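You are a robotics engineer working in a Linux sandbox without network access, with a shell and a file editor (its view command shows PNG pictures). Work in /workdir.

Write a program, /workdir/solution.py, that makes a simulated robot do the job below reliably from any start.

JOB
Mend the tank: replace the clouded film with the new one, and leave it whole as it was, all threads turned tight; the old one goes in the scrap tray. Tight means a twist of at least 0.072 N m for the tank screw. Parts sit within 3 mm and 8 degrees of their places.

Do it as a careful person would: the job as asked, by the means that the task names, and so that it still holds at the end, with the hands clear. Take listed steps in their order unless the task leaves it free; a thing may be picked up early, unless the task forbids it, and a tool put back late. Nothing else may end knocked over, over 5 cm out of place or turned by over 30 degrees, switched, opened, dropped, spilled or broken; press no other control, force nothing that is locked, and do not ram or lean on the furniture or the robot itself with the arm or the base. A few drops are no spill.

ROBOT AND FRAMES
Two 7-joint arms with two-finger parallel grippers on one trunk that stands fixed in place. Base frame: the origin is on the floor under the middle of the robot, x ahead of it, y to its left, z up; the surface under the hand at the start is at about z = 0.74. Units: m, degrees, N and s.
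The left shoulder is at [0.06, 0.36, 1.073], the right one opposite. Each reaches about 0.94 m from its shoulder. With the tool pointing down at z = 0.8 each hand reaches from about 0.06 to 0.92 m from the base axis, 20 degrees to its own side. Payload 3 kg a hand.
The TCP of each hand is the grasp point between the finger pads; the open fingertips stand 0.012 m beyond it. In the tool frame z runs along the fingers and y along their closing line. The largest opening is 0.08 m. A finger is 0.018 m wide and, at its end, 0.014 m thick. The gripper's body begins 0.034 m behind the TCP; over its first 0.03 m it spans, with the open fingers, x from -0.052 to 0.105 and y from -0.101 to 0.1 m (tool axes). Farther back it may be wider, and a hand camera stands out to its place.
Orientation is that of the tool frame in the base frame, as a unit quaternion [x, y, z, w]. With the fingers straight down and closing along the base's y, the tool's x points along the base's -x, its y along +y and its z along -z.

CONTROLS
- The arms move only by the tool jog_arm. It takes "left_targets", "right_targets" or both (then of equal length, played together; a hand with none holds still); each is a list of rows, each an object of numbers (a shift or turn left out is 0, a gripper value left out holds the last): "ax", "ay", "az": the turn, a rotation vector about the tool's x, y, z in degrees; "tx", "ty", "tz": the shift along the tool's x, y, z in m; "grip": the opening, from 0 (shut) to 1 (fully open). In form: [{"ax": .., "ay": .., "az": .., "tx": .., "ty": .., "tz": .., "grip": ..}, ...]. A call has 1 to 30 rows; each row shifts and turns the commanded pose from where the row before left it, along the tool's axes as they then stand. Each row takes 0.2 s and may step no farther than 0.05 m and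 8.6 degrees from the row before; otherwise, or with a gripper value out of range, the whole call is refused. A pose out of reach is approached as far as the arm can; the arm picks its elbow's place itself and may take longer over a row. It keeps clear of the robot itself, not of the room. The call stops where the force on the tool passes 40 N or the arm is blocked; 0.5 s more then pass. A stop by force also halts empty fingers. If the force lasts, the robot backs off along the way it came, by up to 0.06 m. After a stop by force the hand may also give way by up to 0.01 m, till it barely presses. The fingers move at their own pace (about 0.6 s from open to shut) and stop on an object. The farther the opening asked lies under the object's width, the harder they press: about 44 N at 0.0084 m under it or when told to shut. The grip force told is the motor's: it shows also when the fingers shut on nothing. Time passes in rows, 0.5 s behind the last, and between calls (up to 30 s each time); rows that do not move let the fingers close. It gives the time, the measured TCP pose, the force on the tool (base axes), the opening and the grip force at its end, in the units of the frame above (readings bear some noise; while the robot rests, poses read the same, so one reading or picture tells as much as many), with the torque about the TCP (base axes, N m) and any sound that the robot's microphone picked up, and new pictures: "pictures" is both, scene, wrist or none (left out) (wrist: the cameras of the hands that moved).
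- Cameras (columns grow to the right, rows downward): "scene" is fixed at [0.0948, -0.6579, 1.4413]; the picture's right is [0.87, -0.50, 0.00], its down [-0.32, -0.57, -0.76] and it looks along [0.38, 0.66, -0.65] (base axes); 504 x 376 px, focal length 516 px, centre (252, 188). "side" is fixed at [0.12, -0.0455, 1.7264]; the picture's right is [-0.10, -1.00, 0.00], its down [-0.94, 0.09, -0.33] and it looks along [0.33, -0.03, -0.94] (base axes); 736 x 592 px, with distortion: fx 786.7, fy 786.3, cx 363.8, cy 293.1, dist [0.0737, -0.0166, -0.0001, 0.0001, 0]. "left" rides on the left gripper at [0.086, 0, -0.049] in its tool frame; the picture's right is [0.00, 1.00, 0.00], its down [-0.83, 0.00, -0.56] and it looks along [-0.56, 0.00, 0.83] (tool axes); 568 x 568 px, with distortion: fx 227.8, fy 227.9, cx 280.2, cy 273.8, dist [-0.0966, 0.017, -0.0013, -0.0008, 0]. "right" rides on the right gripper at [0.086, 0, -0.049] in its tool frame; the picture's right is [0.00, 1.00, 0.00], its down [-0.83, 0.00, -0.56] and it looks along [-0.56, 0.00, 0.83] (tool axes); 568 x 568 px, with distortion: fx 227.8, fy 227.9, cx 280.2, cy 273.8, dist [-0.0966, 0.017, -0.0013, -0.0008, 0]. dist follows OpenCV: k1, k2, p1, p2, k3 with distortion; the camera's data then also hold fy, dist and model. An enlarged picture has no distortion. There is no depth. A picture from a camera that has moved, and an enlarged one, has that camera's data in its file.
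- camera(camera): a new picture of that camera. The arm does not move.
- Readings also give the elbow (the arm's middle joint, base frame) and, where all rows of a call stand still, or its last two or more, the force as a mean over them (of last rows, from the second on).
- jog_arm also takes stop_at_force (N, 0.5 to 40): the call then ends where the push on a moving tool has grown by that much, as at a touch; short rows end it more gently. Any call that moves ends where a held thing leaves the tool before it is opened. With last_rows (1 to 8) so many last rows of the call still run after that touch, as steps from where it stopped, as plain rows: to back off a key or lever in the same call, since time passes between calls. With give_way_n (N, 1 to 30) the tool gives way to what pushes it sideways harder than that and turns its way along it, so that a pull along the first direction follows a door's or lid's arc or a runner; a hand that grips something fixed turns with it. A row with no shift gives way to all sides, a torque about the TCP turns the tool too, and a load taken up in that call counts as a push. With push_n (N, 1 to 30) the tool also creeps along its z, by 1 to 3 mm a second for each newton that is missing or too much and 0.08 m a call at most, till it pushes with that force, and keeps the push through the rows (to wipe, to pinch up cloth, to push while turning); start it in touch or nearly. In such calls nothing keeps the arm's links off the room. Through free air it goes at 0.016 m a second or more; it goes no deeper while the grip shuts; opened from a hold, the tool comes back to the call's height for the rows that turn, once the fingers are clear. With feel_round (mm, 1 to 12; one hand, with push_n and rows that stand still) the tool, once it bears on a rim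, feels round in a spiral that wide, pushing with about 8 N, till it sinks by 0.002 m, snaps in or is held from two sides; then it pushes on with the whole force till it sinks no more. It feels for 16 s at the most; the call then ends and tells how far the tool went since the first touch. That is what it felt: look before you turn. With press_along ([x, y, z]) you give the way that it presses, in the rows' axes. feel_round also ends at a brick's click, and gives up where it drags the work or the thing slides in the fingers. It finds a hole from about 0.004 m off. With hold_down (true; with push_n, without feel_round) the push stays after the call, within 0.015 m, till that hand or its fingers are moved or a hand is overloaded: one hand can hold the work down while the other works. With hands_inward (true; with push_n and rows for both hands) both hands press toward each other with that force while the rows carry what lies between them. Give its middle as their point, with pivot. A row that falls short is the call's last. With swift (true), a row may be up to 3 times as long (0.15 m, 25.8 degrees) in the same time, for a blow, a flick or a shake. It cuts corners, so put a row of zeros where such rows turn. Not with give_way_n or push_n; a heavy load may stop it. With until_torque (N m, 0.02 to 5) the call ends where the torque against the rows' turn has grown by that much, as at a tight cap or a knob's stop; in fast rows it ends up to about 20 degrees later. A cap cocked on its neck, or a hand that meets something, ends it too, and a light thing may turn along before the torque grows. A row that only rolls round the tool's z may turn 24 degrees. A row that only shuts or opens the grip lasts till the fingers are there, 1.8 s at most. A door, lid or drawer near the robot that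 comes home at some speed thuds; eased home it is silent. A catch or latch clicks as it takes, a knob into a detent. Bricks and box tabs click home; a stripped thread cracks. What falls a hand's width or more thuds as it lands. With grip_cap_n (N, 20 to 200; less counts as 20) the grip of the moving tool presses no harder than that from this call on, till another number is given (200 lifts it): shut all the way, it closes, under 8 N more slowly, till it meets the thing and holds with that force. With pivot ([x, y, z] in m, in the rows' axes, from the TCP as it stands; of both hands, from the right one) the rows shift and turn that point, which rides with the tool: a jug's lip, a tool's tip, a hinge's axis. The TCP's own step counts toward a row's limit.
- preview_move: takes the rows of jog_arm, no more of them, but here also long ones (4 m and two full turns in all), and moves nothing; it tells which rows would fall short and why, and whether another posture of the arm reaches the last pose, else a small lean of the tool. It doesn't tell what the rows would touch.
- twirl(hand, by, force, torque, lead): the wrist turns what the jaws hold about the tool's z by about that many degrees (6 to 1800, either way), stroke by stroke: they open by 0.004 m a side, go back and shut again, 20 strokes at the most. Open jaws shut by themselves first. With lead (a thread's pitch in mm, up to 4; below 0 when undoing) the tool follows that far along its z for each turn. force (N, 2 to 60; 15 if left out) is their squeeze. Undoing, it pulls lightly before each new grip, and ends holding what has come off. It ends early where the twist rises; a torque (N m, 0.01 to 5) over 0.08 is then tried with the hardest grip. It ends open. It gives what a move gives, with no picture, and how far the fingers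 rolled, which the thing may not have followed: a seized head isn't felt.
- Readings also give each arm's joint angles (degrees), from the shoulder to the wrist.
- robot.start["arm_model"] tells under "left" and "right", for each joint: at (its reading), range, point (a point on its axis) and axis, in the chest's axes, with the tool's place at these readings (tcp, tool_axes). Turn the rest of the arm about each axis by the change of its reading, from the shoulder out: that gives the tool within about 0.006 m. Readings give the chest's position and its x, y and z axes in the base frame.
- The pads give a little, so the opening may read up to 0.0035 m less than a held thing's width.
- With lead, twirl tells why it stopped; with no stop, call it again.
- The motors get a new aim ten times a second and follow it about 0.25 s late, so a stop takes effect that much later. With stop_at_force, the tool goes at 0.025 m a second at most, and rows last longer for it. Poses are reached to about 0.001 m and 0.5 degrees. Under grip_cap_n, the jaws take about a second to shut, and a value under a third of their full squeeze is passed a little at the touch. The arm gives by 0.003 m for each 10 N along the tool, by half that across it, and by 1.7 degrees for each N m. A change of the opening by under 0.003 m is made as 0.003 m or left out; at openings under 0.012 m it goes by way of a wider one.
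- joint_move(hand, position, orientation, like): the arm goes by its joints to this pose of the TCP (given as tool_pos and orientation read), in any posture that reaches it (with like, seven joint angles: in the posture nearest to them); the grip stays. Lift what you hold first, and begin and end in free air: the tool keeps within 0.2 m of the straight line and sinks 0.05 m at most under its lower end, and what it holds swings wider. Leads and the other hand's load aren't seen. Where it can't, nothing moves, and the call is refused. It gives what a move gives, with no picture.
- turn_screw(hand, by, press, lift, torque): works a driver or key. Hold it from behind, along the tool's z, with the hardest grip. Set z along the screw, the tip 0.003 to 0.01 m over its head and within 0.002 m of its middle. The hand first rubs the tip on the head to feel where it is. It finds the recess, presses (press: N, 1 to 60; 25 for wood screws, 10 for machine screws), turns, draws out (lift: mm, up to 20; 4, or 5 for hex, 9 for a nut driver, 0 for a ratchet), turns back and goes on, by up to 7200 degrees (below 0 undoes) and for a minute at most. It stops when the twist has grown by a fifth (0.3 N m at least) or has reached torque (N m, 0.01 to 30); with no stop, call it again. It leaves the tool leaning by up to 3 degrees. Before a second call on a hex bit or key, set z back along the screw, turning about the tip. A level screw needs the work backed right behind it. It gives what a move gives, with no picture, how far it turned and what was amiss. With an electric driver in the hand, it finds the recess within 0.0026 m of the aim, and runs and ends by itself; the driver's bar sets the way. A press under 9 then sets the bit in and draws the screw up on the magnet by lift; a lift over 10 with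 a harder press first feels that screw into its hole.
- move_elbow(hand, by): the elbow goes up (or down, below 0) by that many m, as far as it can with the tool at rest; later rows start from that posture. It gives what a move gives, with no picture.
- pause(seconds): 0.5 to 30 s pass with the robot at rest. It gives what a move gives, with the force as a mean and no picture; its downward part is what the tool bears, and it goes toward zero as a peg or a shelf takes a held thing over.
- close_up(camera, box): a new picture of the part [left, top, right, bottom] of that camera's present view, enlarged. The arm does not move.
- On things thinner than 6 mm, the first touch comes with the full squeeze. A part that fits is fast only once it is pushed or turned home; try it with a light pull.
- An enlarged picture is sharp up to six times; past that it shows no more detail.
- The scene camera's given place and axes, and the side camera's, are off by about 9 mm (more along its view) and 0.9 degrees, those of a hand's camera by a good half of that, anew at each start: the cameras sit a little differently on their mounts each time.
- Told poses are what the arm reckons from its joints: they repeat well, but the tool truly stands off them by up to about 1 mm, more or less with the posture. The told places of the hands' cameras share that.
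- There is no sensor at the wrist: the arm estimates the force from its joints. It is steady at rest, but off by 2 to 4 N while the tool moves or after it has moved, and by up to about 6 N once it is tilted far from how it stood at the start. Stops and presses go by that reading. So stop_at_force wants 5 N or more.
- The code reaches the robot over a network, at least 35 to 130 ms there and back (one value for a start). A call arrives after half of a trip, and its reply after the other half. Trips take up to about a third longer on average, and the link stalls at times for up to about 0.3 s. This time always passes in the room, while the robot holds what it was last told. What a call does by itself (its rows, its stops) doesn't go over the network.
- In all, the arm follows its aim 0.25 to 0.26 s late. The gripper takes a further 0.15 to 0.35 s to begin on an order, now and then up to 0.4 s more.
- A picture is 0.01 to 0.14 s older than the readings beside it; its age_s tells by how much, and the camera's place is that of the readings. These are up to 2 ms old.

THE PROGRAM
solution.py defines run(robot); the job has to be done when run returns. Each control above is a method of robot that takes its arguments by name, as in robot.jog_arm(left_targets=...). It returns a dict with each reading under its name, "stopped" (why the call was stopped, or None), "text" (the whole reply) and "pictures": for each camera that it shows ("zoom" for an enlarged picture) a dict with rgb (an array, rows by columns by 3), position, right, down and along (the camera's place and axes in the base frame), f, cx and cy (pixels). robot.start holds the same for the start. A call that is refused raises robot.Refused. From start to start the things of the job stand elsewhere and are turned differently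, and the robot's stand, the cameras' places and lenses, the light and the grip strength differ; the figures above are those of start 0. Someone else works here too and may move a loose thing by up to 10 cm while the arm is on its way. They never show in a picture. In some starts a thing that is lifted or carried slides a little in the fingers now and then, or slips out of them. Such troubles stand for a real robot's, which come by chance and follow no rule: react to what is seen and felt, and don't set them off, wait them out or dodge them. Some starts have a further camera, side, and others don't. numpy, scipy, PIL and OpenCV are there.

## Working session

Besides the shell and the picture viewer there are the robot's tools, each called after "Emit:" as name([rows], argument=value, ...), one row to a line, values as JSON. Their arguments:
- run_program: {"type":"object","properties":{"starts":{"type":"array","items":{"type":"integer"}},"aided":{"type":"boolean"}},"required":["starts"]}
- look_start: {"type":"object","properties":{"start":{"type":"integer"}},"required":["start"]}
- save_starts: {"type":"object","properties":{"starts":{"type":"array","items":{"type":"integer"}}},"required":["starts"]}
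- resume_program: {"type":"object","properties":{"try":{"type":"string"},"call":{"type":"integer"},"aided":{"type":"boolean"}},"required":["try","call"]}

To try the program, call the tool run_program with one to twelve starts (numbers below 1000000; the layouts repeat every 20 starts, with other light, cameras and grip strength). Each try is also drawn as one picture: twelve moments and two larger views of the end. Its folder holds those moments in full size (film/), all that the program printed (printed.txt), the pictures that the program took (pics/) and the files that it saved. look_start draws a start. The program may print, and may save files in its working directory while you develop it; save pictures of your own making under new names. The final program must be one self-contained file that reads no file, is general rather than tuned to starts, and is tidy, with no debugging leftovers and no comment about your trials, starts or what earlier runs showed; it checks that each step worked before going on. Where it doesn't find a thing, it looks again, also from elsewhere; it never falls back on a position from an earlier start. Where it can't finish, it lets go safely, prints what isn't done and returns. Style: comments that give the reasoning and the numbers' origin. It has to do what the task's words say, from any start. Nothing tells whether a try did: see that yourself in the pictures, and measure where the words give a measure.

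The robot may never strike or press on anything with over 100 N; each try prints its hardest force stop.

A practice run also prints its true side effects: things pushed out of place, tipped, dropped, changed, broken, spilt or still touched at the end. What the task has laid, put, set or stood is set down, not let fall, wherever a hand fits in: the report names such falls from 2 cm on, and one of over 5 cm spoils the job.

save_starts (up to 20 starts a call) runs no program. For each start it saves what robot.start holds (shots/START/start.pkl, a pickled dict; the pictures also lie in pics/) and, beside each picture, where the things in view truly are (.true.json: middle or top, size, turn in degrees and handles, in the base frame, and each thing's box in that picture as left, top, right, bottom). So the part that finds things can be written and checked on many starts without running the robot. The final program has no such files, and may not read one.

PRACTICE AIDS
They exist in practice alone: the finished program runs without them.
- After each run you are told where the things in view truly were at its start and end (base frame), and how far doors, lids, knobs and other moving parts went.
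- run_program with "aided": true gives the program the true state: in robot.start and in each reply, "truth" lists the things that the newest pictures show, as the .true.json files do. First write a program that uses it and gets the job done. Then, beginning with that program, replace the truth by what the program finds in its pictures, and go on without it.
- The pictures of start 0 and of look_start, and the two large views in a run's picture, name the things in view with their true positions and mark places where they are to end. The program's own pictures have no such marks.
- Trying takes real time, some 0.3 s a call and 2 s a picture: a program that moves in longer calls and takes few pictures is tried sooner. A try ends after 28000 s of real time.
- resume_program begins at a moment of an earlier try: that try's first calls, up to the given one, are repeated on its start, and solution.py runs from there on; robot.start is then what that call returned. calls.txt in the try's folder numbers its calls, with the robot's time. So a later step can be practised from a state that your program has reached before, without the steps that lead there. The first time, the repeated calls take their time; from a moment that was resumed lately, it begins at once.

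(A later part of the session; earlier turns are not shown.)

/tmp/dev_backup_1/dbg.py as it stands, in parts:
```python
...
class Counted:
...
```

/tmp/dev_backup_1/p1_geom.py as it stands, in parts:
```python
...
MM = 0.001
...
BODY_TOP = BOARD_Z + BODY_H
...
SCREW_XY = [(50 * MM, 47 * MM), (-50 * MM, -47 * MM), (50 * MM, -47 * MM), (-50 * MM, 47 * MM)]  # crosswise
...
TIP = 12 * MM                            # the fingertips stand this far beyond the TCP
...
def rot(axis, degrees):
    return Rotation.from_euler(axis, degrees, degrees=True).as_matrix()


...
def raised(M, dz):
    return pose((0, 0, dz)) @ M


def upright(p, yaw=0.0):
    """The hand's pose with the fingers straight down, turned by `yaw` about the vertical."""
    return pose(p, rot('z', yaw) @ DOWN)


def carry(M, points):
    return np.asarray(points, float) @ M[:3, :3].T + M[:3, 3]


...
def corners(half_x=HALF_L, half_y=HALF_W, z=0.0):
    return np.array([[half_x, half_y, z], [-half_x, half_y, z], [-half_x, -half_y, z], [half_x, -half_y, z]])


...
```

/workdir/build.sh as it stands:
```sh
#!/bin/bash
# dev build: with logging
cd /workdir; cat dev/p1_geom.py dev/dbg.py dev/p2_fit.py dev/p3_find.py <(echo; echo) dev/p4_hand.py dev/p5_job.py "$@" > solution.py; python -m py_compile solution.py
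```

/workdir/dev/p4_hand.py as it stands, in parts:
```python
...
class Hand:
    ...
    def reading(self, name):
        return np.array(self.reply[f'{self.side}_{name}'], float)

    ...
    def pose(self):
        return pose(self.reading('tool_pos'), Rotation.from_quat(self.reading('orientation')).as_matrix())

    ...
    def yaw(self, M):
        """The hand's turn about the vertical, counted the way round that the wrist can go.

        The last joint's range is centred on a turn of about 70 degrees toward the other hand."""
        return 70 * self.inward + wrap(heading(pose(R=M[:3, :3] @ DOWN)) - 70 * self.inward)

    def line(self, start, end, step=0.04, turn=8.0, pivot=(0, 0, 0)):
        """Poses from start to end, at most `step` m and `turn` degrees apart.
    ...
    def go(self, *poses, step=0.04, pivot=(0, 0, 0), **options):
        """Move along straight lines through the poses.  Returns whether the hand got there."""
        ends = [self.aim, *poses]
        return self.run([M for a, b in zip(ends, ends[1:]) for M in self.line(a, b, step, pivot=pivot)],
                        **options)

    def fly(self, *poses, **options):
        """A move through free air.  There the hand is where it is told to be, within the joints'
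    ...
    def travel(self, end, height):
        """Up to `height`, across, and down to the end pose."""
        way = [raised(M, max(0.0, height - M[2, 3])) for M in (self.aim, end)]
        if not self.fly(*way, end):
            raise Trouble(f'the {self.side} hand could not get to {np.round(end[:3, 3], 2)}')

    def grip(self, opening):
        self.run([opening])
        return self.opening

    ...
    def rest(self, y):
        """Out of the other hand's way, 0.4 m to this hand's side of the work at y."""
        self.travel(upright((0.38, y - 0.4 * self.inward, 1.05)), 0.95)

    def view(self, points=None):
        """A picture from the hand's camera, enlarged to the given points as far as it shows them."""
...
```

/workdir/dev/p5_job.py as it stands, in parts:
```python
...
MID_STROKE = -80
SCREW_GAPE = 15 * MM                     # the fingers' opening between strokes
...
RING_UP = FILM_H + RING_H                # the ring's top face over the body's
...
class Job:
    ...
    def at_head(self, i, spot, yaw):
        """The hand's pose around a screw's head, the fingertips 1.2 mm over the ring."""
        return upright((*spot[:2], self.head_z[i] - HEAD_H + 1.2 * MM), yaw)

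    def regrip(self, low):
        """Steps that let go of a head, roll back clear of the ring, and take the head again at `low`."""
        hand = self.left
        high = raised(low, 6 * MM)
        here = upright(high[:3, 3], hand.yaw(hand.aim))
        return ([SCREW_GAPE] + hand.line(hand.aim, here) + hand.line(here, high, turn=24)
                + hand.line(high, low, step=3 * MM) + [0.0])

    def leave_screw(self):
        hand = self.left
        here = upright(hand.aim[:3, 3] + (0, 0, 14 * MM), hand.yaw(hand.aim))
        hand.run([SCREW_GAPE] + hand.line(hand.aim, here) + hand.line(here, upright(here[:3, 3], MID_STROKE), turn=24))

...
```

```bash
cd /workdir && cat dev/x5.py dev/x3.py dev/mkstate.py dev/off.py mont.py && ls runs/017_start20 runs/017_start20/pics | head -120 && ./L 017_start20 0 1000 220 | tail -50
```

```text
def things(reply):
    tr = reply['truth']; return tr['things'] if isinstance(tr, dict) else tr
def run(robot):
    robot = Counted(robot); job = Job(robot); L, R = job.left, job.right
    P = builtins.print
    c = np.array([t for t in things(robot.start) if t['name'] in ('resin tank body', 'blue clamp ring')][0]['centre']); c[2] = BODY_TOP
    job.tank = pose(c, rot('z', 90)); R.rest(c[1])
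    spots = [carry(raised(job.tank, RING_UP), (*xy, 0)) for xy in SCREW_XY]
    for i in range(4): job.head_z[i] = 0.802
    def yaw_of(i):
        r = robot.camera(camera='left')
        S = [t for t in things(r) if t['name'] == 'tank screw' and np.linalg.norm(np.array(t['centre'])[:2] - spots[i][:2]) < 0.02]
        if S: spots[i][:2] = S[0]['centre'][:2]
        return S[0]['yaw'] if S else None
    def over(i):
        L.travel(upright(spots[i] + (0, 0, TIP + 25 * MM), MID_STROKE), 0.85); L.grip(SCREW_GAPE)
    def stroke(i, deg, turn=20, **o):
        a, b = job.at_head(i, spots[i], -30), job.at_head(i, spots[i], -30 - deg)
        L.run(job.regrip(a), **o); f = L.reading('grasp_force'); L.run(L.line(a, b, turn=turn), **o); job.leave_screw(); L.go(raised(L.aim, 0.01)); return f
    over(0); P('delivered', yaw_of(0))
    for cap in (20, 26, 32, 38, 200):
        f = stroke(0, 100, grip_cap_n=cap); P('cap', cap, 'force', f, 'yaw', yaw_of(0))
    over(1); yaw_of(1)
    for turn in (4, 20, 20, 24):
        f = stroke(1, 100, turn); P('turn', turn, 'force', f, 'yaw', yaw_of(1))
    # torque at rest, held against released
    a, b = job.at_head(1, spots[1], -60), job.at_head(1, spots[1], -90)
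    d = []
    for k in range(10):
        L.run(job.regrip(a) + L.line(a, b, turn=10)); m1 = L.reading('moment')[2]; L.grip(SCREW_GAPE); d.append(m1 - L.reading('moment')[2])
    P('held - released', np.round(d, 2), np.mean(d)); job.leave_screw()
    over(3); yaw_of(3); stroke(3, -120); P('backed off', yaw_of(3))
    D = [t for t in things(robot.start) if t['name'] == 'stubby screwdriver']
    D = np.array(D[0]['centre']) if D else c + (-0.195, -0.167, 0.022)
    for yaw in (-180, -90, 0):
        L.travel(upright(D + (0, 0, 0.09), yaw), 0.9); L.view(D + corners(0.03, 0.03, 0.05).tolist() + 0 * D if False else np.r_[D + corners(0.03, 0.03, 0.05), D + corners(0.03, 0.03, -0.05)])
    axis = np.array([0.011, -0.121, 0.993]); lean = Rotation.from_rotvec(np.cross([0, 0, 1], axis)).as_matrix()
    G = pose(D + axis * 0.026, lean @ rot('z', -90) @ DOWN)
    L.grip(0.055); L.travel(G @ pose((0, 0, -0.045)), 0.9); L.go(G, step=0.005, stop_at_force=8); P('driver', L.grip(0), L.reading('grasp_force'))
    L.go(G @ pose((0, 0, -0.05)), step=0.008); L.fly(upright(L.aim[:3, 3] + (0, 0, 0.01), -90))
    L.view(carry(L.pose, np.r_[corners(0.015, 0.015, 0.02), corners(0.015, 0.015, 0.085)]))
    r = robot.camera(camera='left'); P([t for t in things(r) if t['name'] == 'stubby screwdriver'], L.pose[:3, 3])
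    for torque in (0.05, 0.072, 0.1, 0.13):
        L.travel(upright(spots[3] + (0, 0, HEAD_H + 0.0735 + 0.006), -90), 0.88)
        L.reply = robot.turn_screw(hand='left', by=360, press=10, lift=4, torque=torque); L.aim = L.pose
        P(torque, {k: v for k, v in L.reply.items() if k not in ('truth', 'text', 'pictures') and not k.startswith(('left_', 'right_', 'chest'))}, 'hand yaw', L.yaw(L.pose), L.pose[:3, 3])
        L.fly(raised(L.aim, 0.012)); L.fly(upright(L.aim[:3, 3], -90)); P('yaw', yaw_of(3))
    L.travel(G @ pose((0, 0, -0.05)), 0.88); L.go(G, step=0.005, stop_at_force=8); L.grip(0.055); L.go(G @ pose((0, 0, -0.05)))
def run(robot):
    job = resumed(robot)
    try:
        job.left.view(); job.right.view()
        for step in (job.park_ring, job.scrap_old_film, job.fit_new_film, job.refit_ring, job.start_screws, job.tighten_screws):
            dbg('STEP', step.__name__); save(job, step.__name__); step()
    except Trouble as t:
        print('Not done:', t)
# states of earlier tries, as literals, keyed by the left hand's told position at that call
exec(open('/workdir/dev/off.py').read())
out = []
for run in sys.argv[1:]:
    st = pickle.load(open(run if run.endswith('.pkl') else run + '/state.pkl', 'rb'))
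    if run.startswith('runs/011'):
        D = fits(run); ms = []
        for ds in (D[6:12], D[:6]):
            F = [fit_edges([d['view']], frame_edges(), d['found'], 2.5 * MM, (2 * MM, 1))[0] for d in ds]
            ms.append(calibrate([d['view'] for d in ds], F)[0])
        st['mounts'] = tuple(ms); st['ring'] = level(st['ring']); st['ring'][2, 3] = 0.786; st['tank'] = raised(st['ring'], -0.011)
    out.append(st); print('#', run, 'call', st['call'])
print('from numpy import array, float64')
np.set_printoptions(precision=7)
print('STATES =', repr(out).replace('np.float64', 'float64'))
print('''
def resumed(robot):
    robot = Counted(robot); job = Job(robot)
    st = min(STATES, key=lambda s: np.linalg.norm(s['aims'][0][:3, 3] - robot.start['left_tool_pos']) + np.linalg.norm(s['aims'][1][:3, 3] - robot.start['right_tool_pos']))
    for k, v in st.items():
        if k not in ('mounts', 'aims', 'call', 'lens'): setattr(job, k, v)
    job.left.mount, job.right.mount = st['mounts']; job.left.aim, job.right.aim = st['aims']; _N['call'] = st['call']
    return job
''')
import json, glob, sys, time, os
for f in ('p1_geom','p2_fit','p3_find'):
    if os.path.exists(f'/workdir/dev/{f}.py'): exec(open(f'/workdir/dev/{f}.py').read())
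np.set_printoptions(precision=2, suppress=True, linewidth=200)
def load(f, mount=None, opening=0.08):
    p = json.load(open(f[:-4] + '.json')); p['rgb'] = cv2.imread(f)[:, :, ::-1]
    return View(p, mount, opening)
def truths(s):
    th = {}
    for f in glob.glob(f'/workdir/shots/{s % 20}/pics/*.true.json'):
        for t in json.load(open(f))['things']:
            if 'centre' in t: th[t['name']] = t
    return th
def draw(v, model, M, k=1):
    im = cv2.resize(np.ascontiguousarray(v.rgb[:, :, ::-1].astype(np.uint8)), None, fx=k, fy=k, interpolation=cv2.INTER_CUBIC)
    rows = np.array(model.rows); P = carry(M, rows[:, :3])
    sight = carry(inv(M), v.eye[:3, 3]) - rows[:, :3]
    f1, f2 = (sight * rows[:, 6:9]).sum(1) > 0, (sight * rows[:, 9:12]).sum(1) > 0
    use = ((f1 != f2) if model.hue else (f1 | f2)) & v.shows(P)
    for u in (v.project(P[use]) + .5) * k - .5: cv2.circle(im, tuple(np.round(u * 16).astype(int)), 12, (0, 255, 255), -1, cv2.LINE_AA, 4)
    return im
def sheet(name, ims, cols, size=None):
    if size: ims = [cv2.resize(i, (size, size), interpolation=cv2.INTER_AREA) for i in ims]
    ims = list(ims)
    while len(ims) % cols: ims.append(np.zeros_like(ims[0]))
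    cv2.imwrite(name, np.vstack([np.hstack(ims[i:i+cols]) for i in range(0, len(ims), cols)]))
def vec(M): return np.r_[M[:3, 3] * 1000, Rotation.from_matrix(M[:3, :3]).as_rotvec(degrees=True)]

import pickle
def pics(run): return [f for f in sorted(glob.glob(f'{run}/pics/*.png'), key=lambda f: int(os.path.basename(f).split('_')[0])) if not os.path.basename(f).startswith('000')]
def fits(run):
    out = []; P = pics(run)
    for k, d in enumerate(pickle.load(open(f'{run}/fits.pkl', 'rb'))):
        d['file'] = P[d.get('index', k + 1)]
        d['view'] = load(d['file'], d['mount'], d['opening']); out.append(d)
    return out
import sys,cv2,numpy as np
out=sys.argv[1]; cols=int(sys.argv[2]); size=int(sys.argv[3]); fs=sys.argv[4:]
ims=[]
for f in fs:
    im=cv2.imread(f); h,w=im.shape[:2]; k=size/max(h,w)
    im=cv2.resize(im,(int(w*k),int(h*k)),interpolation=cv2.INTER_AREA if k<1 else cv2.INTER_CUBIC)
    c=np.zeros((size,size,3),np.uint8); c[:im.shape[0],:im.shape[1]]=im
    cv2.putText(c,f.split('/')[-1][:-4],(3,14),0,0.5,(0,255,255),1)
    ims.append(c)
while len(ims)%cols: ims.append(np.zeros_like(ims[0]))
cv2.imwrite(out,np.vstack([np.hstack(ims[i:i+cols]) for i in range(0,len(ims),cols)]))
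runs/017_start20:
calls.txt
film
film.png
log.txt
pics
printed.txt
solution.py

runs/017_start20/pics:
000_left.json
000_left.png
000_right.json
000_right.png
000_scene.json
000_scene.png
000_side.json
000_side.png
005_left.json
005_left.png
011_left.json
011_left.png
017_left.json
017_left.png
023_left.json
023_left.png
029_left.json
029_left.png
035_left.json
035_left.png
039_left.json
039_left.png
045_left.json
045_left.png
051_left.json
051_left.png
057_left.json
057_left.png
063_left.json
063_left.png
094_left.json
094_left.png
100_left.json
100_left.png
104_zoom.json
104_zoom.png
108_zoom.json
108_zoom.png
112_zoom.json
112_zoom.png
122_zoom.json
122_zoom.png
123_left.json
123_left.png
129_left.json
129_left.png
135_left.json
135_left.png
141_left.json
141_left.png
147_left.json
147_left.png
[58 93] l 1 at [576.1 -124.7 799.1] yaw -90 err [0.1 0.3 -0.1 0. -0.16 0.32] F [0.4 0.4 0.6] M [-0.11 -0.15 0.2] open 15.3/0 J7 -35.1 
[59 96] l 10 at [576.4 -124.3 799.2] yaw -90 err [0.4 0.7 0. 0. -0.16 0.4] F [2.2 0.5 0.4] M [0.02 0.01 0.26] open 7.1/45 J7 -35.1 
[60 98] l 1 at [576. -124.6 799.2] yaw -90 err [0. 0.4 0. 0. -0.16 0.32] F [-0.4 -0.7 0.2] M [0.06 -0.1 0.14] open 15.3/0 J7 -35.1 
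[61 101] l 10 at [576.4 -124.2 799.2] yaw -90 err [0.4 0.8 0. -0.08 -0.08 0.32] F [1.5 1. -0.1] M [-0.08 -0.23 0.2] open 7.1/45 J7 -35.2 
[62 102] l 1 at [575.5 -124.7 799.1] yaw -90 err [-0.5 0.3 -0.1 -0.08 -0.08 0.16] F [0.3 0.9 -0.3] M [0. -0.03 0.1] open 15.3/0 J7 -35.2 
[63 105] l 10 at [576.2 -124.1 799.1] yaw -90 err [0.2 0.9 -0.1 -0.08 -0.08 0.32] F [1.5 0.3 -0.4] M [0. -0.52 0.27] open 7.1/45 J7 -35.2 
[64 107] l 1 at [576. -124.2 799.1] yaw -90 err [0. 0.8 -0.1 -0.08 -0.08 0.16] F [-0.9 -0.4 -0.2] M [-0.08 -0.47 0.2] open 15.3/0 J7 -35.3 
[65 110] l 10 at [576.2 -124.2 799.1] yaw -90 err [0.2 0.8 -0.1 -0.08 -0.24 0.32] F [0.8 -0.1 0.2] M [-0.04 -0.08 0.15] open 7.1/44 J7 -35.2 
[66 111] l 1 at [576.1 -124.3 799.] yaw -90 err [0.1 0.7 -0.2 -0.08 -0.08 0.16] F [0.1 0. 0.1] M [-0.08 -0.08 0.06] open 15.3/0 J7 -35.3 
[67 114] l 10 at [576.2 -124.2 799.3] yaw -90 err [0.2 0.8 0.1 -0.08 -0.08 0.32] F [0.7 2.1 1.8] M [-0.04 -0.27 0.44] open 7.1/45 J7 -35.3 
[68 116] l 1 at [575.8 -124.5 799.2] yaw -90 err [-0.2 0.5 0. -0.08 -0.24 0.16] F [-0.9 0.3 0.9] M [-0.04 -0.17 0.24] open 15.3/0 J7 -35.3 
[69 119] l 10 at [576.3 -124.3 799.3] yaw -90 err [0.3 0.7 0.1 -0.08 -0.08 0.16] F [0.7 -0.6 0.4] M [-0.07 -0.22 0.46] open 7.1/45 J7 -35.3 
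[70 120] l 1 at [575.9 -124.5 799.1] yaw -90 err [-0.1 0.5 -0.1 -0.08 -0.08 0.16] F [-0.7 -0.4 0.4] M [-0.1 -0.21 0.35] open 15.3/0 J7 -35.3 
[71 124] l 10 at [576.3 -124.3 799.1] yaw -90 err [0.3 0.7 -0.1 0. 0. 0.4] F [-0.5 1.6 0.6] M [-0.32 -0.33 0.21] open 7.1/45 J7 -35.2 
[72 125] l 1 at [576. -124.5 799.] yaw -90 err [0. 0.5 -0.2 0. -0.16 0.4] F [-1. 1. 0.2] M [-0.28 -0.33 0.17] open 15.3/0 J7 -35.2 
[73 126] l 3 at [576.6 -124.7 813.8] yaw -80 err [0.6 0.3 0.6 -0.22 -0.26 0.14] F [-1.7 0.6 -0.1] M [-0.07 -0.01 0.25] open 15.3/0 J7 -26.6 
[74 128] l 5 at [482.6 -124.8 822.2] yaw -80 err [-0.4 0.2 -0.8 0.01 -0.16 -0.02] F [0.2 0.1 1.2] M [-0.14 -0.04 0.36] open 15.3/0 J7 -19.2 
[75 129] l 1 at [482.7 -124.7 822.2] yaw -80 err [-0.18 0.24 -0.56 0.01 -0.11 -0.02] F [0.2 0.1 1.4] M [-0.12 -0.03 0.36] open 15.3/0 J7 -19.2 
[77 132] l 8 at [482.6 -125. 799.] yaw -30 err [0.6 0. -0.2 -0.08 0.14 0.45] F [-0.5 0.4 0.8] M [-0.19 -0.31 0.1] open 7.1/46 J7 25.4 
[78 134] l 6 at [482.5 -124.3 799.3] yaw 90 err [0.5 0.7 0.1 -0.16 0. 0.16] F [0.8 0.8 -0.7] M [0.09 -0.08 0.41] open 7.1/45 J7 118.7 
[79 136] l 10 at [482.3 -125.2 813.4] yaw -80 err [0.3 -0.2 0.2 0.09 -0.07 -0.34] F [0.3 0.7 -0.4] M [-0.09 -0.06 0.26] open 15.3/0 J7 -32.3 
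[80 137] l 1 at [481.7 -124.9 822.8] yaw -80 err [-0.3 0.1 -0.4 0.09 -0.07 0.14] F [-0.3 0.7 -1.1] M [-0.15 -0.15 -0.03] open 15.3/0 J7 -31.8 
[82 141] l 16 at [335.4 -242.6 887.] yaw -180 err [0.4 -0.6 0. 0.11 -0.11 0.34] F [0.3 0.3 1.2] M [-0.09 -0.17 0.1] open 15.3/0 J7 -105.9 
[84 142] truth [(film,[0.438,0.14,0.765],82.0,7),(bluecl,[0.53,-0.075,0.782],-90.0,0),(tanksc,[0.483,-0.025,0.78],-107.0,0),(tanksc,[0.482,-0.125,0.781],29.0,0),(tanksc,[0.577,-0.025,0.78],-90.0,0),(tanksc,[0.576,-0.125,
[85 145] l 14 at [336.5 -242.1 887.6] yaw -90 err [1.5 -0.1 0.6 -0.08 -0.08 0.32] F [-1.1 1.4 0.] M [-0.45 -0.2 0.09] open 15.3/0 J7 -23.0 
[86 146] l 1 at [334.4 -242. 886.3] yaw -90 err [-0.6 0. -0.7 -0.08 -0.08 -0.32] F [-0.3 0.8 0.8] M [-0.31 -0.23 0.05] open 15.3/0 J7 -23.4 
[89 151] l 14 at [333.8 -242.3 887.2] yaw 0 err [-1.2 -0.3 0.2 -0.11 0.11 0.23] F [-0.2 0.6 0.8] M [-0.4 -0.15 0.01] open 15.3/0 J7 59.9 
[92 153] l 1 at [333.9 -242.4 886.8] yaw 0 err [-0.74 -0.31 -0.26 0.03 0.08 0.05] F [-0.1 0.2 1.] M [-0.34 -0.04 0.16] open 55.2/0 J7 59.8 
[93 157] l 15 at [334.9 -250.7 867.4] yaw -90 err [-0.88 -0.12 -0.09 0.28 0.28 -0.31] F [-1.5 -0.2 0.3] M [-0.18 -0.22 0.03] open 55.2/0 J7 -21.8 
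[94 159] l 9 {stop_at_force: 8} at [334.7 -245.3 822.] yaw -90 err [-0.59 -0.15 -0.82 -0.04 0.11 -0.24] F [-0.6 0.8 0.4] M [-0.26 -0.05 0.37] open 55.2/0 J7 -21.3 
[95 161] l 1 at [334.7 -245.3 822.1] yaw -90 err [-0.59 -0.15 -0.72 -0.04 0.11 -0.24] F [-0.8 0.8 0.3] M [-0.22 -0.09 0.37] open 35.7/45 J7 -21.3 
[96 163] l 7 at [335.4 -250.8 871.7] yaw -90 err [-0.43 0.38 -0.75 -0.04 0.11 -0.24] F [-2. 0.2 -1.] M [-0.14 -0.45 0.15] open 35.7/44 J7 -21.4 
[97 164] l 1 at [335. -251.3 880.9] yaw -90 err [-0.83 -0.12 -1.55 0.16 -0.16 -0.32] F [0.2 -0.4 0.2] M [-0.19 -0.09 0.04] open 35.7/45 J7 -22.6 
[98 164] l 1 at [336.1 -250.5 883.1] yaw -90 err [0.27 0.68 0.65 -0.16 0.16 0.16] F [0.4 0.3 -0.4] M [-0.14 -0.14 -0.01] open 35.7/44 J7 -22.7 
[102 167] l 7 at [481.6 -124.1 869.] yaw -90 err [-0.4 0.9 -0.5 0. 0. 0.16] F [-0.6 0.3 -0.5] M [0.02 -0.14 0.2] open 35.7/45 J7 -41.0 
[104 231] l 1 at [484.1 -130.7 870.9] yaw -87 err [-0.3 0.3 0. -0.08 0.08 0.] F [-0.9 0.5 -1.] M [-0.13 -0.29 0.16] open 35.4/43 J7 -32.2 
[105 232] l 2 at [484.1 -130.5 871.2] yaw -90 err [-0.21 0.41 0.3 -0.16 -0. -0.] F [-1.2 0.1 -0.5] M [-0.33 -0.21 0.12] open 35.4/43 J7 -37.0 
[107 233] l 3 at [482.2 -125. 869.1] yaw -90 err [0.2 0. -0.4 -0.16 -0. -0.] F [-1.8 0.4 0.2] M [-0.17 -0.39 0.18] open 35.4/44 J7 -37.2 
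[109 297] l 1 at [486. -131.4 871.] yaw 39 err [-0.2 0.4 0.3 0. 0. -0.] F [0.6 0.2 -1.7] M [-0.12 -0.16 0.06] open 35.1/42 J7 78.1 
[110 301] l 17 at [486.9 -131.5 870.7] yaw -90 err [0.76 0.18 -0.09 0.08 0.08 -0.] F [-0.4 1.3 0.3] M [-0.27 -0.19 0.07] open 35.1/42 J7 -33.1 
[112 302] l 3 at [481.7 -125. 869.7] yaw -90 err [-0.3 0. 0.2 0.08 0.08 0.16] F [-0.3 0.5 0.1] M [-0.15 -0.08 0.35] open 35.1/43 J7 -33.0 
[114 366] l 1 at [481.8 -131.7 870.7] yaw 61 err [0.1 0.4 0. 0.1 0.05 -0.06] F [-0.3 0.6 -0.8] M [-0.15 -0.27 0.02] open 34.9/42 J7 100.5 
[115 370] l 20 at [482.3 -132.1 870.9] yaw -90 err [0.57 -0.12 0.2 -0.32 0.16 0.32] F [-0.5 1.2 0.1] M [-0.12 -0.2 0.21] open 34.9/41 J7 -31.1 
[117 371] l 3 at [481.7 -125.2 869.2] yaw -90 err [-0.3 -0.2 -0.3 0. -0.16 -0.32] F [0. -0.1 0.4] M [-0.2 -0.27 0.36] open 34.9/41 J7 -31.5 
[119 435] l 1 at [483.8 -131.2 869.8] yaw 41 err [-0.4 0.5 -0.8 -0.04 0.11 -0.] F [-0.5 0.6 -1.1] M [-0.15 -0.31 0.16] open 34.6/40 J7 82.8 
[120 439] l 18 at [483.8 -132. 869.8] yaw -90 err [-0.28 -0.45 -0.56 0.24 0.08 0.49] F [-0.1 0. -0.1] M [-0.15 -0.17 0.08] open 34.6/39 J7 -29.8 
[122 441] l 7 at [335.9 -251.6 873.1] yaw -90 err [0.07 -0.42 0.65 -0.37 0.1 0.01] F [-1.5 -0.1 -1.] M [-0.17 -0.22 0.32] open 34.6/40 J7 -12.6 
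[123 443] l 11 {stop_at_force: 8} at [336. -248.6 851.7] yaw -90 err [0.71 -3.45 28.88 -0.37 0.1 0.01] F [-0.2 0.2 -0.1] M [-0.03 -0.27 0.28] open 34.4/39 J7 -12.2 {stopped: "stopped in row 7 (left hand): the force on th
[124 444] l 1 at [336. -248.6 851.7] yaw -90 err [0. 0. 0. 0. 0. 0.] F [-0.3 0.4 -0.3] M [-0.02 -0.27 0.29] open 54.5/0 J7 -12.2 
[125 445] l 1 at [335.8 -251.1 871.9] yaw -90 err [-0.03 0.08 -0.55 0.37 0.01 0.08] F [-0.6 0. 0.1] M [-0.08 -0.22 0.14] open 54.5/0 J7 -12.4 
```

View /workdir/start0/pics/000_scene.png

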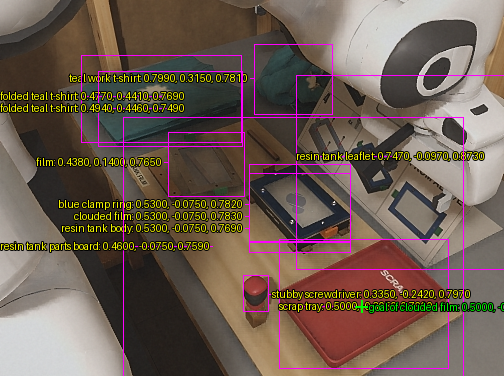

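View /workdir/start0/pics/000_side.png

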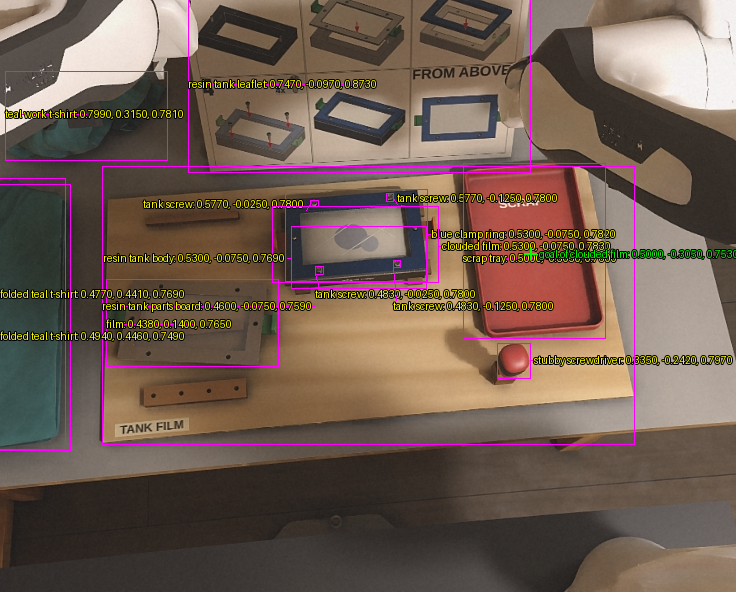

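```bash
cd /workdir && python mont.py v/a.png 3 520 runs/017_start20/pics/{104,108,112,122}_zoom.png runs/017_start20/pics/{123,129}_left.png; cat runs/017_start20/printed.txt | cut -c1-700; cat runs/017_start28/printed.txt | cut -c1-700 | tail -12
```

```text
delivered -90.0
cap 20 force 32.3 yaw -99.0
cap 26 force 35.1 yaw -101.0
cap 32 force 33.3 yaw -101.0
cap 38 force 37.1 yaw -103.0
cap 200 force 44.6 yaw -106.0
turn 4 force 44.7 yaw -105.0
turn 20 force 45.0 yaw -106.0
turn 20 force 44.6 yaw -107.0
turn 24 force 44.9 yaw -107.0
held - released [-0.09  0.08  0.08  0.12  0.1   0.07  0.09  0.2   0.11  0.04] 0.08000000000000003
backed off 29.0
driver 0.0357 44.8
[{'name': 'stubby screwdriver', 'centre': [0.336, -0.25, 0.858], 'size': [0.095, 0.036, 0.033], 'yaw': -91.0, 'tilt': 90, 'foot_top_z': [0.81, 0.905], 'handles': [[0.336, -0.25, 0.883]]}] [ 0.34 -0.25  0.88]
0.05 {'stopped': 'the bit has found no recess', 'time_s': 230.1, 'turned': 0.0} hand yaw -86.8033092207225 [ 0.48 -0.13  0.86]
yaw 29.0
0.072 {'stopped': 'the bit has found no recess', 'time_s': 296.1, 'turned': 0.0} hand yaw 38.54528074027269 [ 0.49 -0.13  0.86]
yaw 30.0
0.1 {'stopped': 'the bit has found no recess', 'time_s': 364.8, 'turned': 0.0} hand yaw 60.72774841772741 [ 0.48 -0.13  0.86]
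yaw 30.0
0.13 {'stopped': 'the bit has found no recess', 'time_s': 434.2, 'turned': 0.0} hand yaw 40.7359601540752 [ 0.48 -0.13  0.86]
yaw 30.0
held - released [ 0.12  0.06  0.06 -0.04 -0.06 -0.17  0.   -0.02 -0.02  0.08] 0.000999999999999998
backed off 26.0
driver 0.0357 34.0
[{'name': 'stubby screwdriver', 'centre': [0.436, -0.15, 0.857], 'size': [0.095, 0.036, 0.033], 'yaw': 125.0, 'tilt': 89, 'foot_top_z': [0.809, 0.905], 'handles': [[0.436, -0.151, 0.883]]}] [ 0.44 -0.15  0.88]
0.05 {'stopped': 'the bit has found no recess', 'time_s': 237.5, 'turned': 0.0} hand yaw 45.957536037765294 [ 0.58 -0.03  0.86]
yaw 12.0
0.072 {'stopped': 'the bit has found no recess', 'time_s': 306.8, 'turned': 0.0} hand yaw 59.669964799781326 [ 0.58 -0.03  0.86]
yaw 12.0
0.1 {'stopped': 'the bit has found no recess', 'time_s': 377.5, 'turned': 0.0} hand yaw 70.1564939925949 [ 0.58 -0.03  0.86]
yaw 11.0
0.13 {'stopped': 'the bit has found no recess', 'time_s': 447.4, 'turned': 0.0} hand yaw -103.83994963062685 [ 0.59 -0.03  0.86]
yaw 6.0
```

View /workdir/v/a.png

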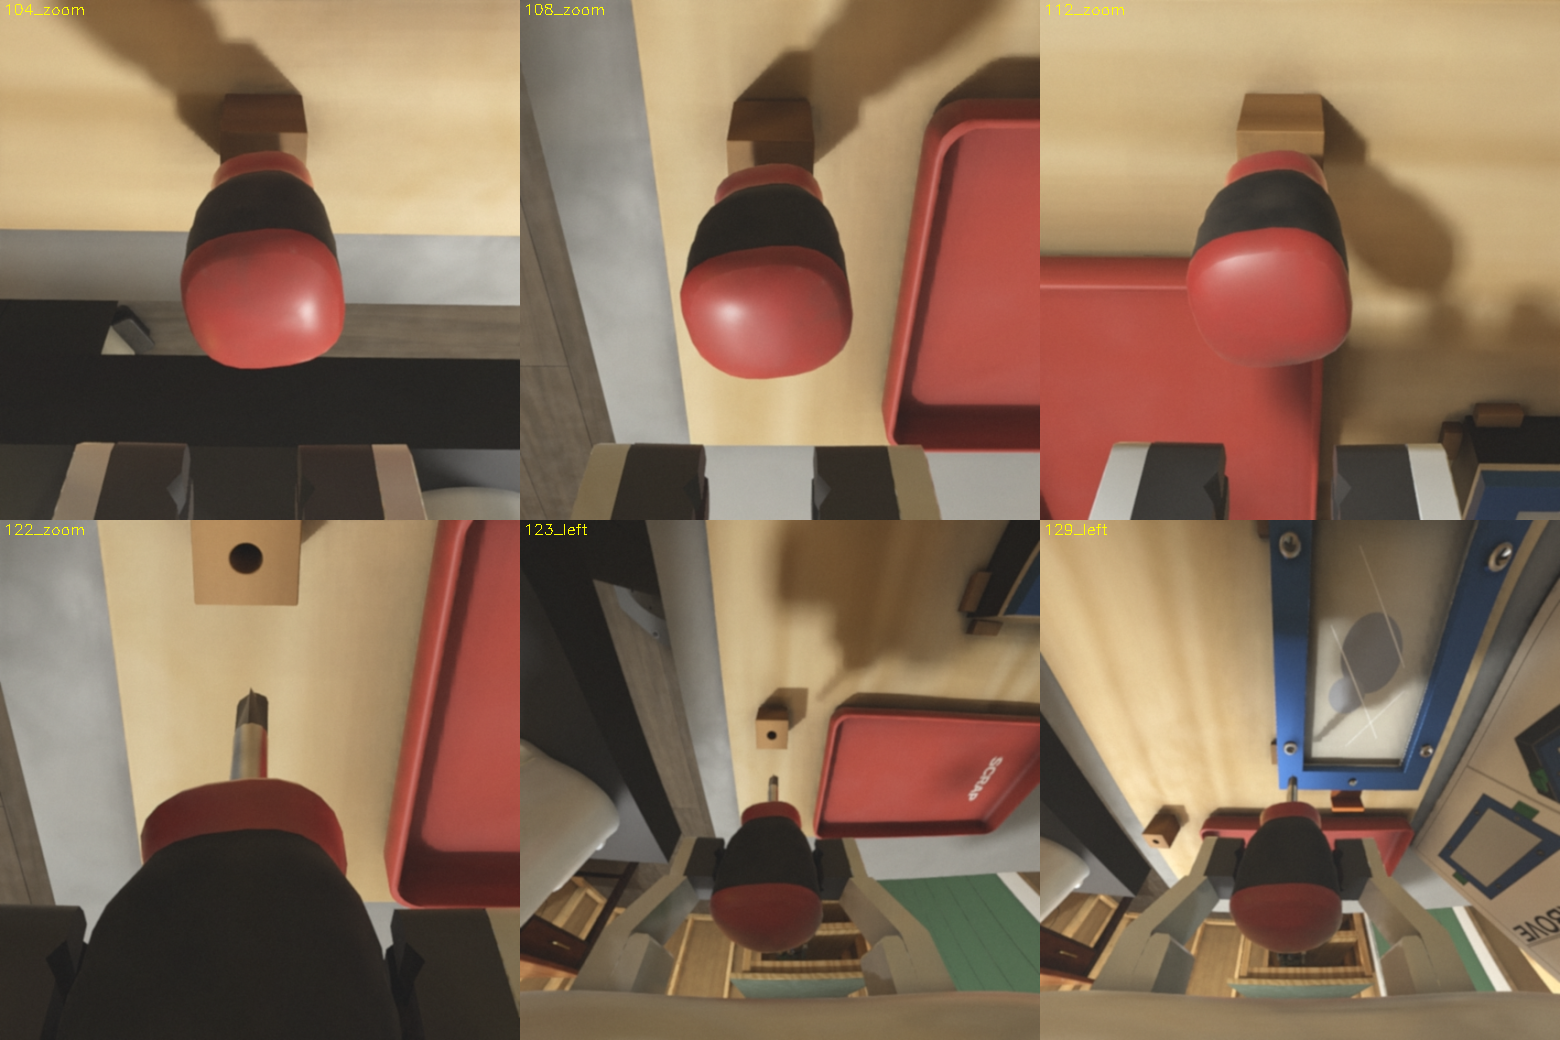

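```bash
cd /workdir && cat > dev/x6.py <<'EOF'
def things(reply):
    tr = reply['truth']; return tr['things'] if isinstance(tr, dict) else tr
def run(robot):
    robot = Counted(robot); job = Job(robot); L, R = job.left, job.right
    P = builtins.print
    c = np.array([t for t in things(robot.start) if t['name'] in ('resin tank body', 'blue clamp ring')][0]['centre']); c[2] = BODY_TOP
    job.tank = pose(c, rot('z', 90)); R.rest(c[1])
    spots = [carry(raised(job.tank, RING_UP), (*xy, 0)) for xy in SCREW_XY]
    for i in range(4): job.head_z[i] = 0.802
    def yaw_of(i):
        r = robot.camera(camera='left')
        S = [t for t in things(r) if t['name'] == 'tank screw' and np.linalg.norm(np.array(t['centre'])[:2] - spots[i][:2]) < 0.02]
        if S: spots[i][:2] = S[0]['centre'][:2]
        return S[0]['yaw'] if S else None
    def over(i):
        L.travel(upright(spots[i] + (0, 0, TIP + 25 * MM), MID_STROKE), 0.85); L.grip(SCREW_GAPE)
    def stroke(i, deg, turn=20, **o):
        a, b = job.at_head(i, spots[i], -30), job.at_head(i, spots[i], -30 - deg)
        L.run(job.regrip(a)); f = L.reading('grasp_force'); done = L.run(L.line(a, b, turn=turn), **o); y = L.yaw(L.pose); job.leave_screw(); L.go(raised(L.aim, 0.01)); return f, done, round(-30 - y, 1)
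    def press(i, n, gape, deg=60):
        top = upright((*spots[i][:2], 0.802), -50)
        L.grip(gape); L.fly(raised(top, 0.004)); L.go(raised(top, -0.001), step=0.002)
        L.reply = robot.jog_arm(left_targets=[{}] * 8 + [{'az': 6}] * int(deg / 6), push_n=n); L.aim = L.pose
        out = (L.reply['stopped'], L.reading('wrist_force'), L.pose[:3, 3] * 1000, round(L.yaw(L.pose)))
        L.fly(upright((*spots[i][:2], 0.825), L.yaw(L.pose))); L.fly(upright((*spots[i][:2], 0.825), MID_STROKE)); L.grip(SCREW_GAPE)
        return out
    over(0); P('delivered', yaw_of(0))
    P('back', stroke(0, -50), yaw_of(0))
    for n in (8, 15, 22, 30):
        P('press shut', n, press(0, n, 0), yaw_of(0))
    over(3); yaw_of(3); P('back', stroke(3, -50), yaw_of(3))
    for n in (8, 15, 22, 30):
        P('press 4mm', n, press(3, n, 0.004), yaw_of(3))
    over(1); yaw_of(1); P('back', stroke(1, -50), yaw_of(1))
    for t in (0.03, 0.05, 0.072, 0.09, 0.11, 0.13, 0.15, 0.18):
        P('until', t, stroke(1, 58, 2, until_torque=t), yaw_of(1))
    over(2); yaw_of(2); P('back', stroke(2, -50), yaw_of(2))
    for k in range(2): P('full', stroke(2, 100), yaw_of(2))
    L.view(carry(pose(spots[2]), corners(0.005, 0.005, 0.004)))
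    P('back', stroke(2, -50), yaw_of(2))
    for t in (0.072, 0.1, 0.15):
        L.run(job.regrip(job.at_head(2, spots[2], -60))[:-1])
        r = L.reply = robot.twirl(hand='left', by=120, force=60, torque=t, lead=0.8); L.aim = L.pose
        job.leave_screw(); L.go(raised(L.aim, 0.01))
        P('twirl', t, {k: v for k, v in r.items() if k not in ('truth', 'text', 'pictures') and not k.startswith(('left_', 'right_', 'chest'))}, yaw_of(2))
EOF
./build.sh dev/x6.py
```

```text
(no output)
```

Emit:
run_program(starts=[20,30], aided=true)

```text
start 20: the program ran to its end; ended at 265 s after 175 calls; force stops 0; side effects: none; picture: runs/018_start20/film.png
truly, at the start (base frame, m): film middle [0.438, 0.14, 0.765], turned 82.0 degrees; blue clamp ring middle [0.53, -0.075, 0.782], turned -90.0 degrees; tank screw middle [0.483, -0.025, 0.78], turned -90.0 degrees; tank screw middle [0.483, -0.125, 0.78], turned -90.0 degrees; tank screw middle [0.577, -0.025, 0.78], turned -90.0 degrees; tank screw middle [0.577, -0.125, 0.78], turned -90.0 degrees; clouded film middle [0.53, -0.075, 0.783], turned -90.0 degrees; scrap tray top [0.5, -0.305, 0.753], turned 90.0 degrees; scrap tray middle [0.5, -0.305, 0.76], turned -90.0 degrees; stubby screwdriver middle [0.335, -0.242, 0.797], turned 95.0 degrees; resin tank leaflet middle [0.747, -0.097, 0.873], turned -92.0 degrees; resin tank body middle [0.53, -0.075, 0.769], turned -90.0 degrees; resin tank parts board middle [0.46, -0.075, 0.759], turned -90.0 degrees; teal work t-shirt middle [0.799, 0.315, 0.781], its own corners (two of the hem, then the upper outer ends) [[0.843, 0.451, 0.742], [0.817, 0.315, 0.741], [0.722, 0.401, 0.743], [0.878, 0.385, 0.741]], the middle of its top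 edge [0.79, 0.176, 0.749], 13% lying open; folded teal t-shirt middle [0.477, 0.441, 0.769], turned -89.0 degrees; folded teal t-shirt middle [0.494, 0.446, 0.749], turned -91.0 degrees
truly, at the end (base frame, m): film middle [0.439, 0.139, 0.765], turned 82.0 degrees; blue clamp ring middle [0.53, -0.076, 0.782], turned -90.0 degrees; tank screw middle [0.483, -0.026, 0.78], turned -95.0 degrees; tank screw middle [0.483, -0.126, 0.78], turned -86.0 degrees; tank screw middle [0.577, -0.026, 0.78], turned -104.0 degrees; tank screw middle [0.577, -0.126, 0.78], turned -98.0 degrees; clouded film middle [0.53, -0.076, 0.783], turned -90.0 degrees; scrap tray top [0.5, -0.306, 0.753], turned 90.0 degrees; resin tank body middle [0.53, -0.076, 0.769], turned -90.0 degrees; resin tank parts board middle [0.46, -0.076, 0.759], turned -90.0 degrees; resin tank leaflet middle [0.747, -0.097, 0.873], turned -92.0 degrees; scrap tray middle [0.5, -0.306, 0.76], turned -90.0 degrees; stubby screwdriver middle [0.335, -0.242, 0.797], turned 95.0 degrees; teal work t-shirt middle [0.799, 0.315, 0.781], its own corners (two of the hem, then the upper outer ends) [[0.843, 0.451, 0.742], [0.817, 0.315, 0.741], [0.722, 0.401, 0.743], [0.878, 0.385, 0.741]], the middle of its top edge [0.79, 0.176, 0.749], 13% lying open
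delivered -90.0
back (array(44.7), True, np.float64(-50.1)) -40.0
press shut 8 (None, array([-4.8,  0.5,  7.8]), array([482.8, -25.7, 802. ]), -110) -78.0
press shut 15 (None, array([-5.6,  1.5, 15.7]), array([482.5, -27.5, 802.1]), -110) -85.0
press shut 22 (None, array([-7.1,  1.6, 23.3]), array([482.3, -27.9, 802.1]), -110) -90.0
press shut 30 (None, array([-6.4,  1. , 27.2]), array([483. , -28.1, 801.9]), -110) -95.0
back (array(44.8), True, np.float64(-50.0)) -41.0
press 4mm 8 (None, array([0.4, 0.7, 6.6]), array([ 483. , -125.5,  802. ]), -110) -78.0
press 4mm 15 (None, array([-3.6, -0.1, 16.4]), array([ 482.3, -127. ,  801.9]), -110) -82.0
press 4mm 22 (None, array([-3.6,  1. , 19.9]), array([ 483.6, -127.7,  802.1]), -110) -84.0
press 4mm 30 (None, array([-8.2,  3.3, 30.1]), array([ 483.4, -128.7,  801.9]), -110) -86.0
back (array(44.9), True, np.float64(-50.3)) -43.0
until 0.03 (array(45.1), False, np.float64(22.7)) -66.0
until 0.05 (array(44.5), False, np.float64(2.5)) -69.0
until 0.072 (array(44.7), False, np.float64(3.0)) -71.0
until 0.09 (array(45.3), False, np.float64(2.4)) -73.0
until 0.11 (array(45.3), False, np.float64(4.6)) -78.0
until 0.13 (array(45.2), False, np.float64(7.3)) -85.0
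until 0.15 (array(45.4), False, np.float64(6.8)) -93.0
until 0.18 (array(45.), False, np.float64(4.6)) -98.0
back (array(44.9), True, np.float64(-49.9)) -40.0
full (array(45.1), True, np.float64(99.9)) -102.0
full (array(44.8), True, np.float64(100.2)) -107.0
back (array(45.1), True, np.float64(-50.0)) -97.0
twirl 0.072 {'stopped': 'the twist at the wrist rose to the torque asked for', 'time_s': 230.2, 'fingers rolled': 2.0, 'strokes': 2} -93.0
twirl 0.1 {'stopped': 'the twist at the wrist rose to the torque asked for', 'time_s': 246.4, 'fingers rolled': 2.0, 'strokes': 2} -96.0
twirl 0.15 {'stopped': 'the twist at the wrist rose to the torque asked for', 'time_s': 262.9, 'fingers rolled': 11.0, 'strokes': 2} -104.0

start 30: the program ran to its end; ended at 302 s after 177 calls; force stops 0; side effects: none; picture: runs/018_start30/film.png
truly, at the start (base frame, m): film middle [0.513, 0.386, 0.766], turned -170.0 degrees; blue clamp ring middle [0.53, 0.125, 0.782], turned -90.0 degrees; tank screw middle [0.483, 0.175, 0.78], turned -90.0 degrees; tank screw middle [0.483, 0.075, 0.78], turned -90.0 degrees; tank screw middle [0.577, 0.175, 0.78], turned -90.0 degrees; tank screw middle [0.577, 0.075, 0.78], turned -90.0 degrees; clouded film middle [0.53, 0.125, 0.783], turned -90.0 degrees; scrap tray top [0.5, -0.105, 0.753], turned 90.0 degrees; resin tank leaflet middle [0.754, 0.112, 0.873], turned -89.0 degrees; scrap tray middle [0.5, -0.105, 0.76], turned -90.0 degrees; resin tank body middle [0.53, 0.125, 0.769], turned -90.0 degrees; stubby screwdriver middle [0.335, -0.042, 0.797], turned 95.0 degrees; resin tank parts board middle [0.46, 0.125, 0.759], turned -90.0 degrees; folded teal t-shirt middle [0.477, 0.641, 0.769], turned -89.0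 degrees; folded teal t-shirt middle [0.494, 0.646, 0.749], turned -91.0 degrees; teal work t-shirt middle [0.799, 0.515, 0.781], its own corners (two of the hem, then the upper outer ends) [[0.843, 0.651, 0.742], [0.817, 0.515, 0.741], [0.722, 0.601, 0.743], [0.878, 0.585, 0.741]], the middle of its top edge [0.79, 0.376, 0.749], 13% lying open
truly, at the end (base frame, m): film middle [0.513, 0.386, 0.766], turned -170.0 degrees; blue clamp ring middle [0.531, 0.125, 0.782], turned -90.0 degrees; tank screw middle [0.484, 0.175, 0.78], turned -94.0 degrees; tank screw middle [0.483, 0.075, 0.78], turned -90.0 degrees; tank screw middle [0.578, 0.175, 0.78], turned -92.0 degrees; tank screw middle [0.577, 0.075, 0.78], turned -90.0 degrees; clouded film middle [0.531, 0.125, 0.783], turned -90.0 degrees; scrap tray top [0.5, -0.105, 0.753], turned 90.0 degrees; resin tank body middle [0.531, 0.125, 0.769], turned -90.0 degrees; resin tank parts board middle [0.46, 0.125, 0.759], turned -90.0 degrees; resin tank leaflet middle [0.754, 0.112, 0.873], turned -89.0 degrees; scrap tray middle [0.5, -0.105, 0.76], turned -90.0 degrees; stubby screwdriver middle [0.335, -0.042, 0.797], turned 95.0 degrees; teal work t-shirt middle [0.799, 0.515, 0.781], its own corners (two of the hem, then the upper outer ends) [[0.843, 0.651, 0.742], [0.817, 0.515, 0.741], [0.722, 0.601, 0.743], [0.878, 0.585, 0.741]], the middle of its top edge [0.79, 0.376, 0.749], 13% lying open
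delivered -90.0
back (array(19.9), True, np.float64(-50.0)) -47.0
press shut 8 (None, array([-0.7, -1.7,  8.1]), array([482.8, 175.7, 802.1]), -110) -77.0
press shut 15 (None, array([-0.2, -3.6, 12.6]), array([484. , 174. , 802.2]), -110) -87.0
press shut 22 (None, array([-1. , -3.5, 20.2]), array([485.2, 173.3, 802.1]), -110) -91.0
press shut 30 (None, array([-6.6, -3.1, 31.8]), array([484.4, 172.8, 801.9]), -110) -94.0
back (array(20.2), True, np.float64(-50.1)) -47.0
press 4mm 8 (None, array([-1.1, -0.4,  7.2]), array([483.5,  75. , 802.2]), -110) -77.0
press 4mm 15 (None, array([-1.1, -2.4, 14.4]), array([484.1,  74.3, 801.9]), -110) -82.0
press 4mm 22 (None, array([-1. , -1.6, 23.1]), array([483.9,  73.6, 802.1]), -110) -83.0
press 4mm 30 (None, array([-2.9, -0.2, 31.4]), array([484.6,  73.4, 801.8]), -110) -90.0
back (array(19.6), True, np.float64(-50.3)) -47.0
until 0.03 (array(20.2), False, np.float64(5.3)) -53.0
until 0.05 (array(19.7), False, np.float64(23.2)) -76.0
until 0.072 (array(19.8), False, np.float64(12.6)) -81.0
until 0.09 (array(20.1), True, np.float64(58.1)) -87.0
until 0.11 (array(20.), False, np.float64(13.4)) -89.0
until 0.13 (array(20.4), False, np.float64(1.6)) -89.0
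until 0.15 (array(20.3), True, np.float64(57.6)) -90.0
until 0.18 (array(20.1), True, np.float64(57.9)) -90.0
back (array(20.3), True, np.float64(-50.3)) -46.0
full (array(19.6), True, np.float64(99.9)) -92.0
full (array(19.9), True, np.float64(99.9)) -93.0
back (array(19.8), True, np.float64(-50.4)) -48.0
twirl 0.072 {'stopped': 'the twist at the wrist rose to the torque asked for', 'time_s': 261.3, 'fingers rolled': 42.0, 'strokes': 2} -89.0
twirl 0.1 {'stopped': None, 'time_s': 285.0, 'fingers rolled': 120.0, 'strokes': 4} -92.0
twirl 0.15 {'stopped': None, 'time_s': 298.5, 'fingers rolled': 120.0, 'strokes': 2} -92.0
```

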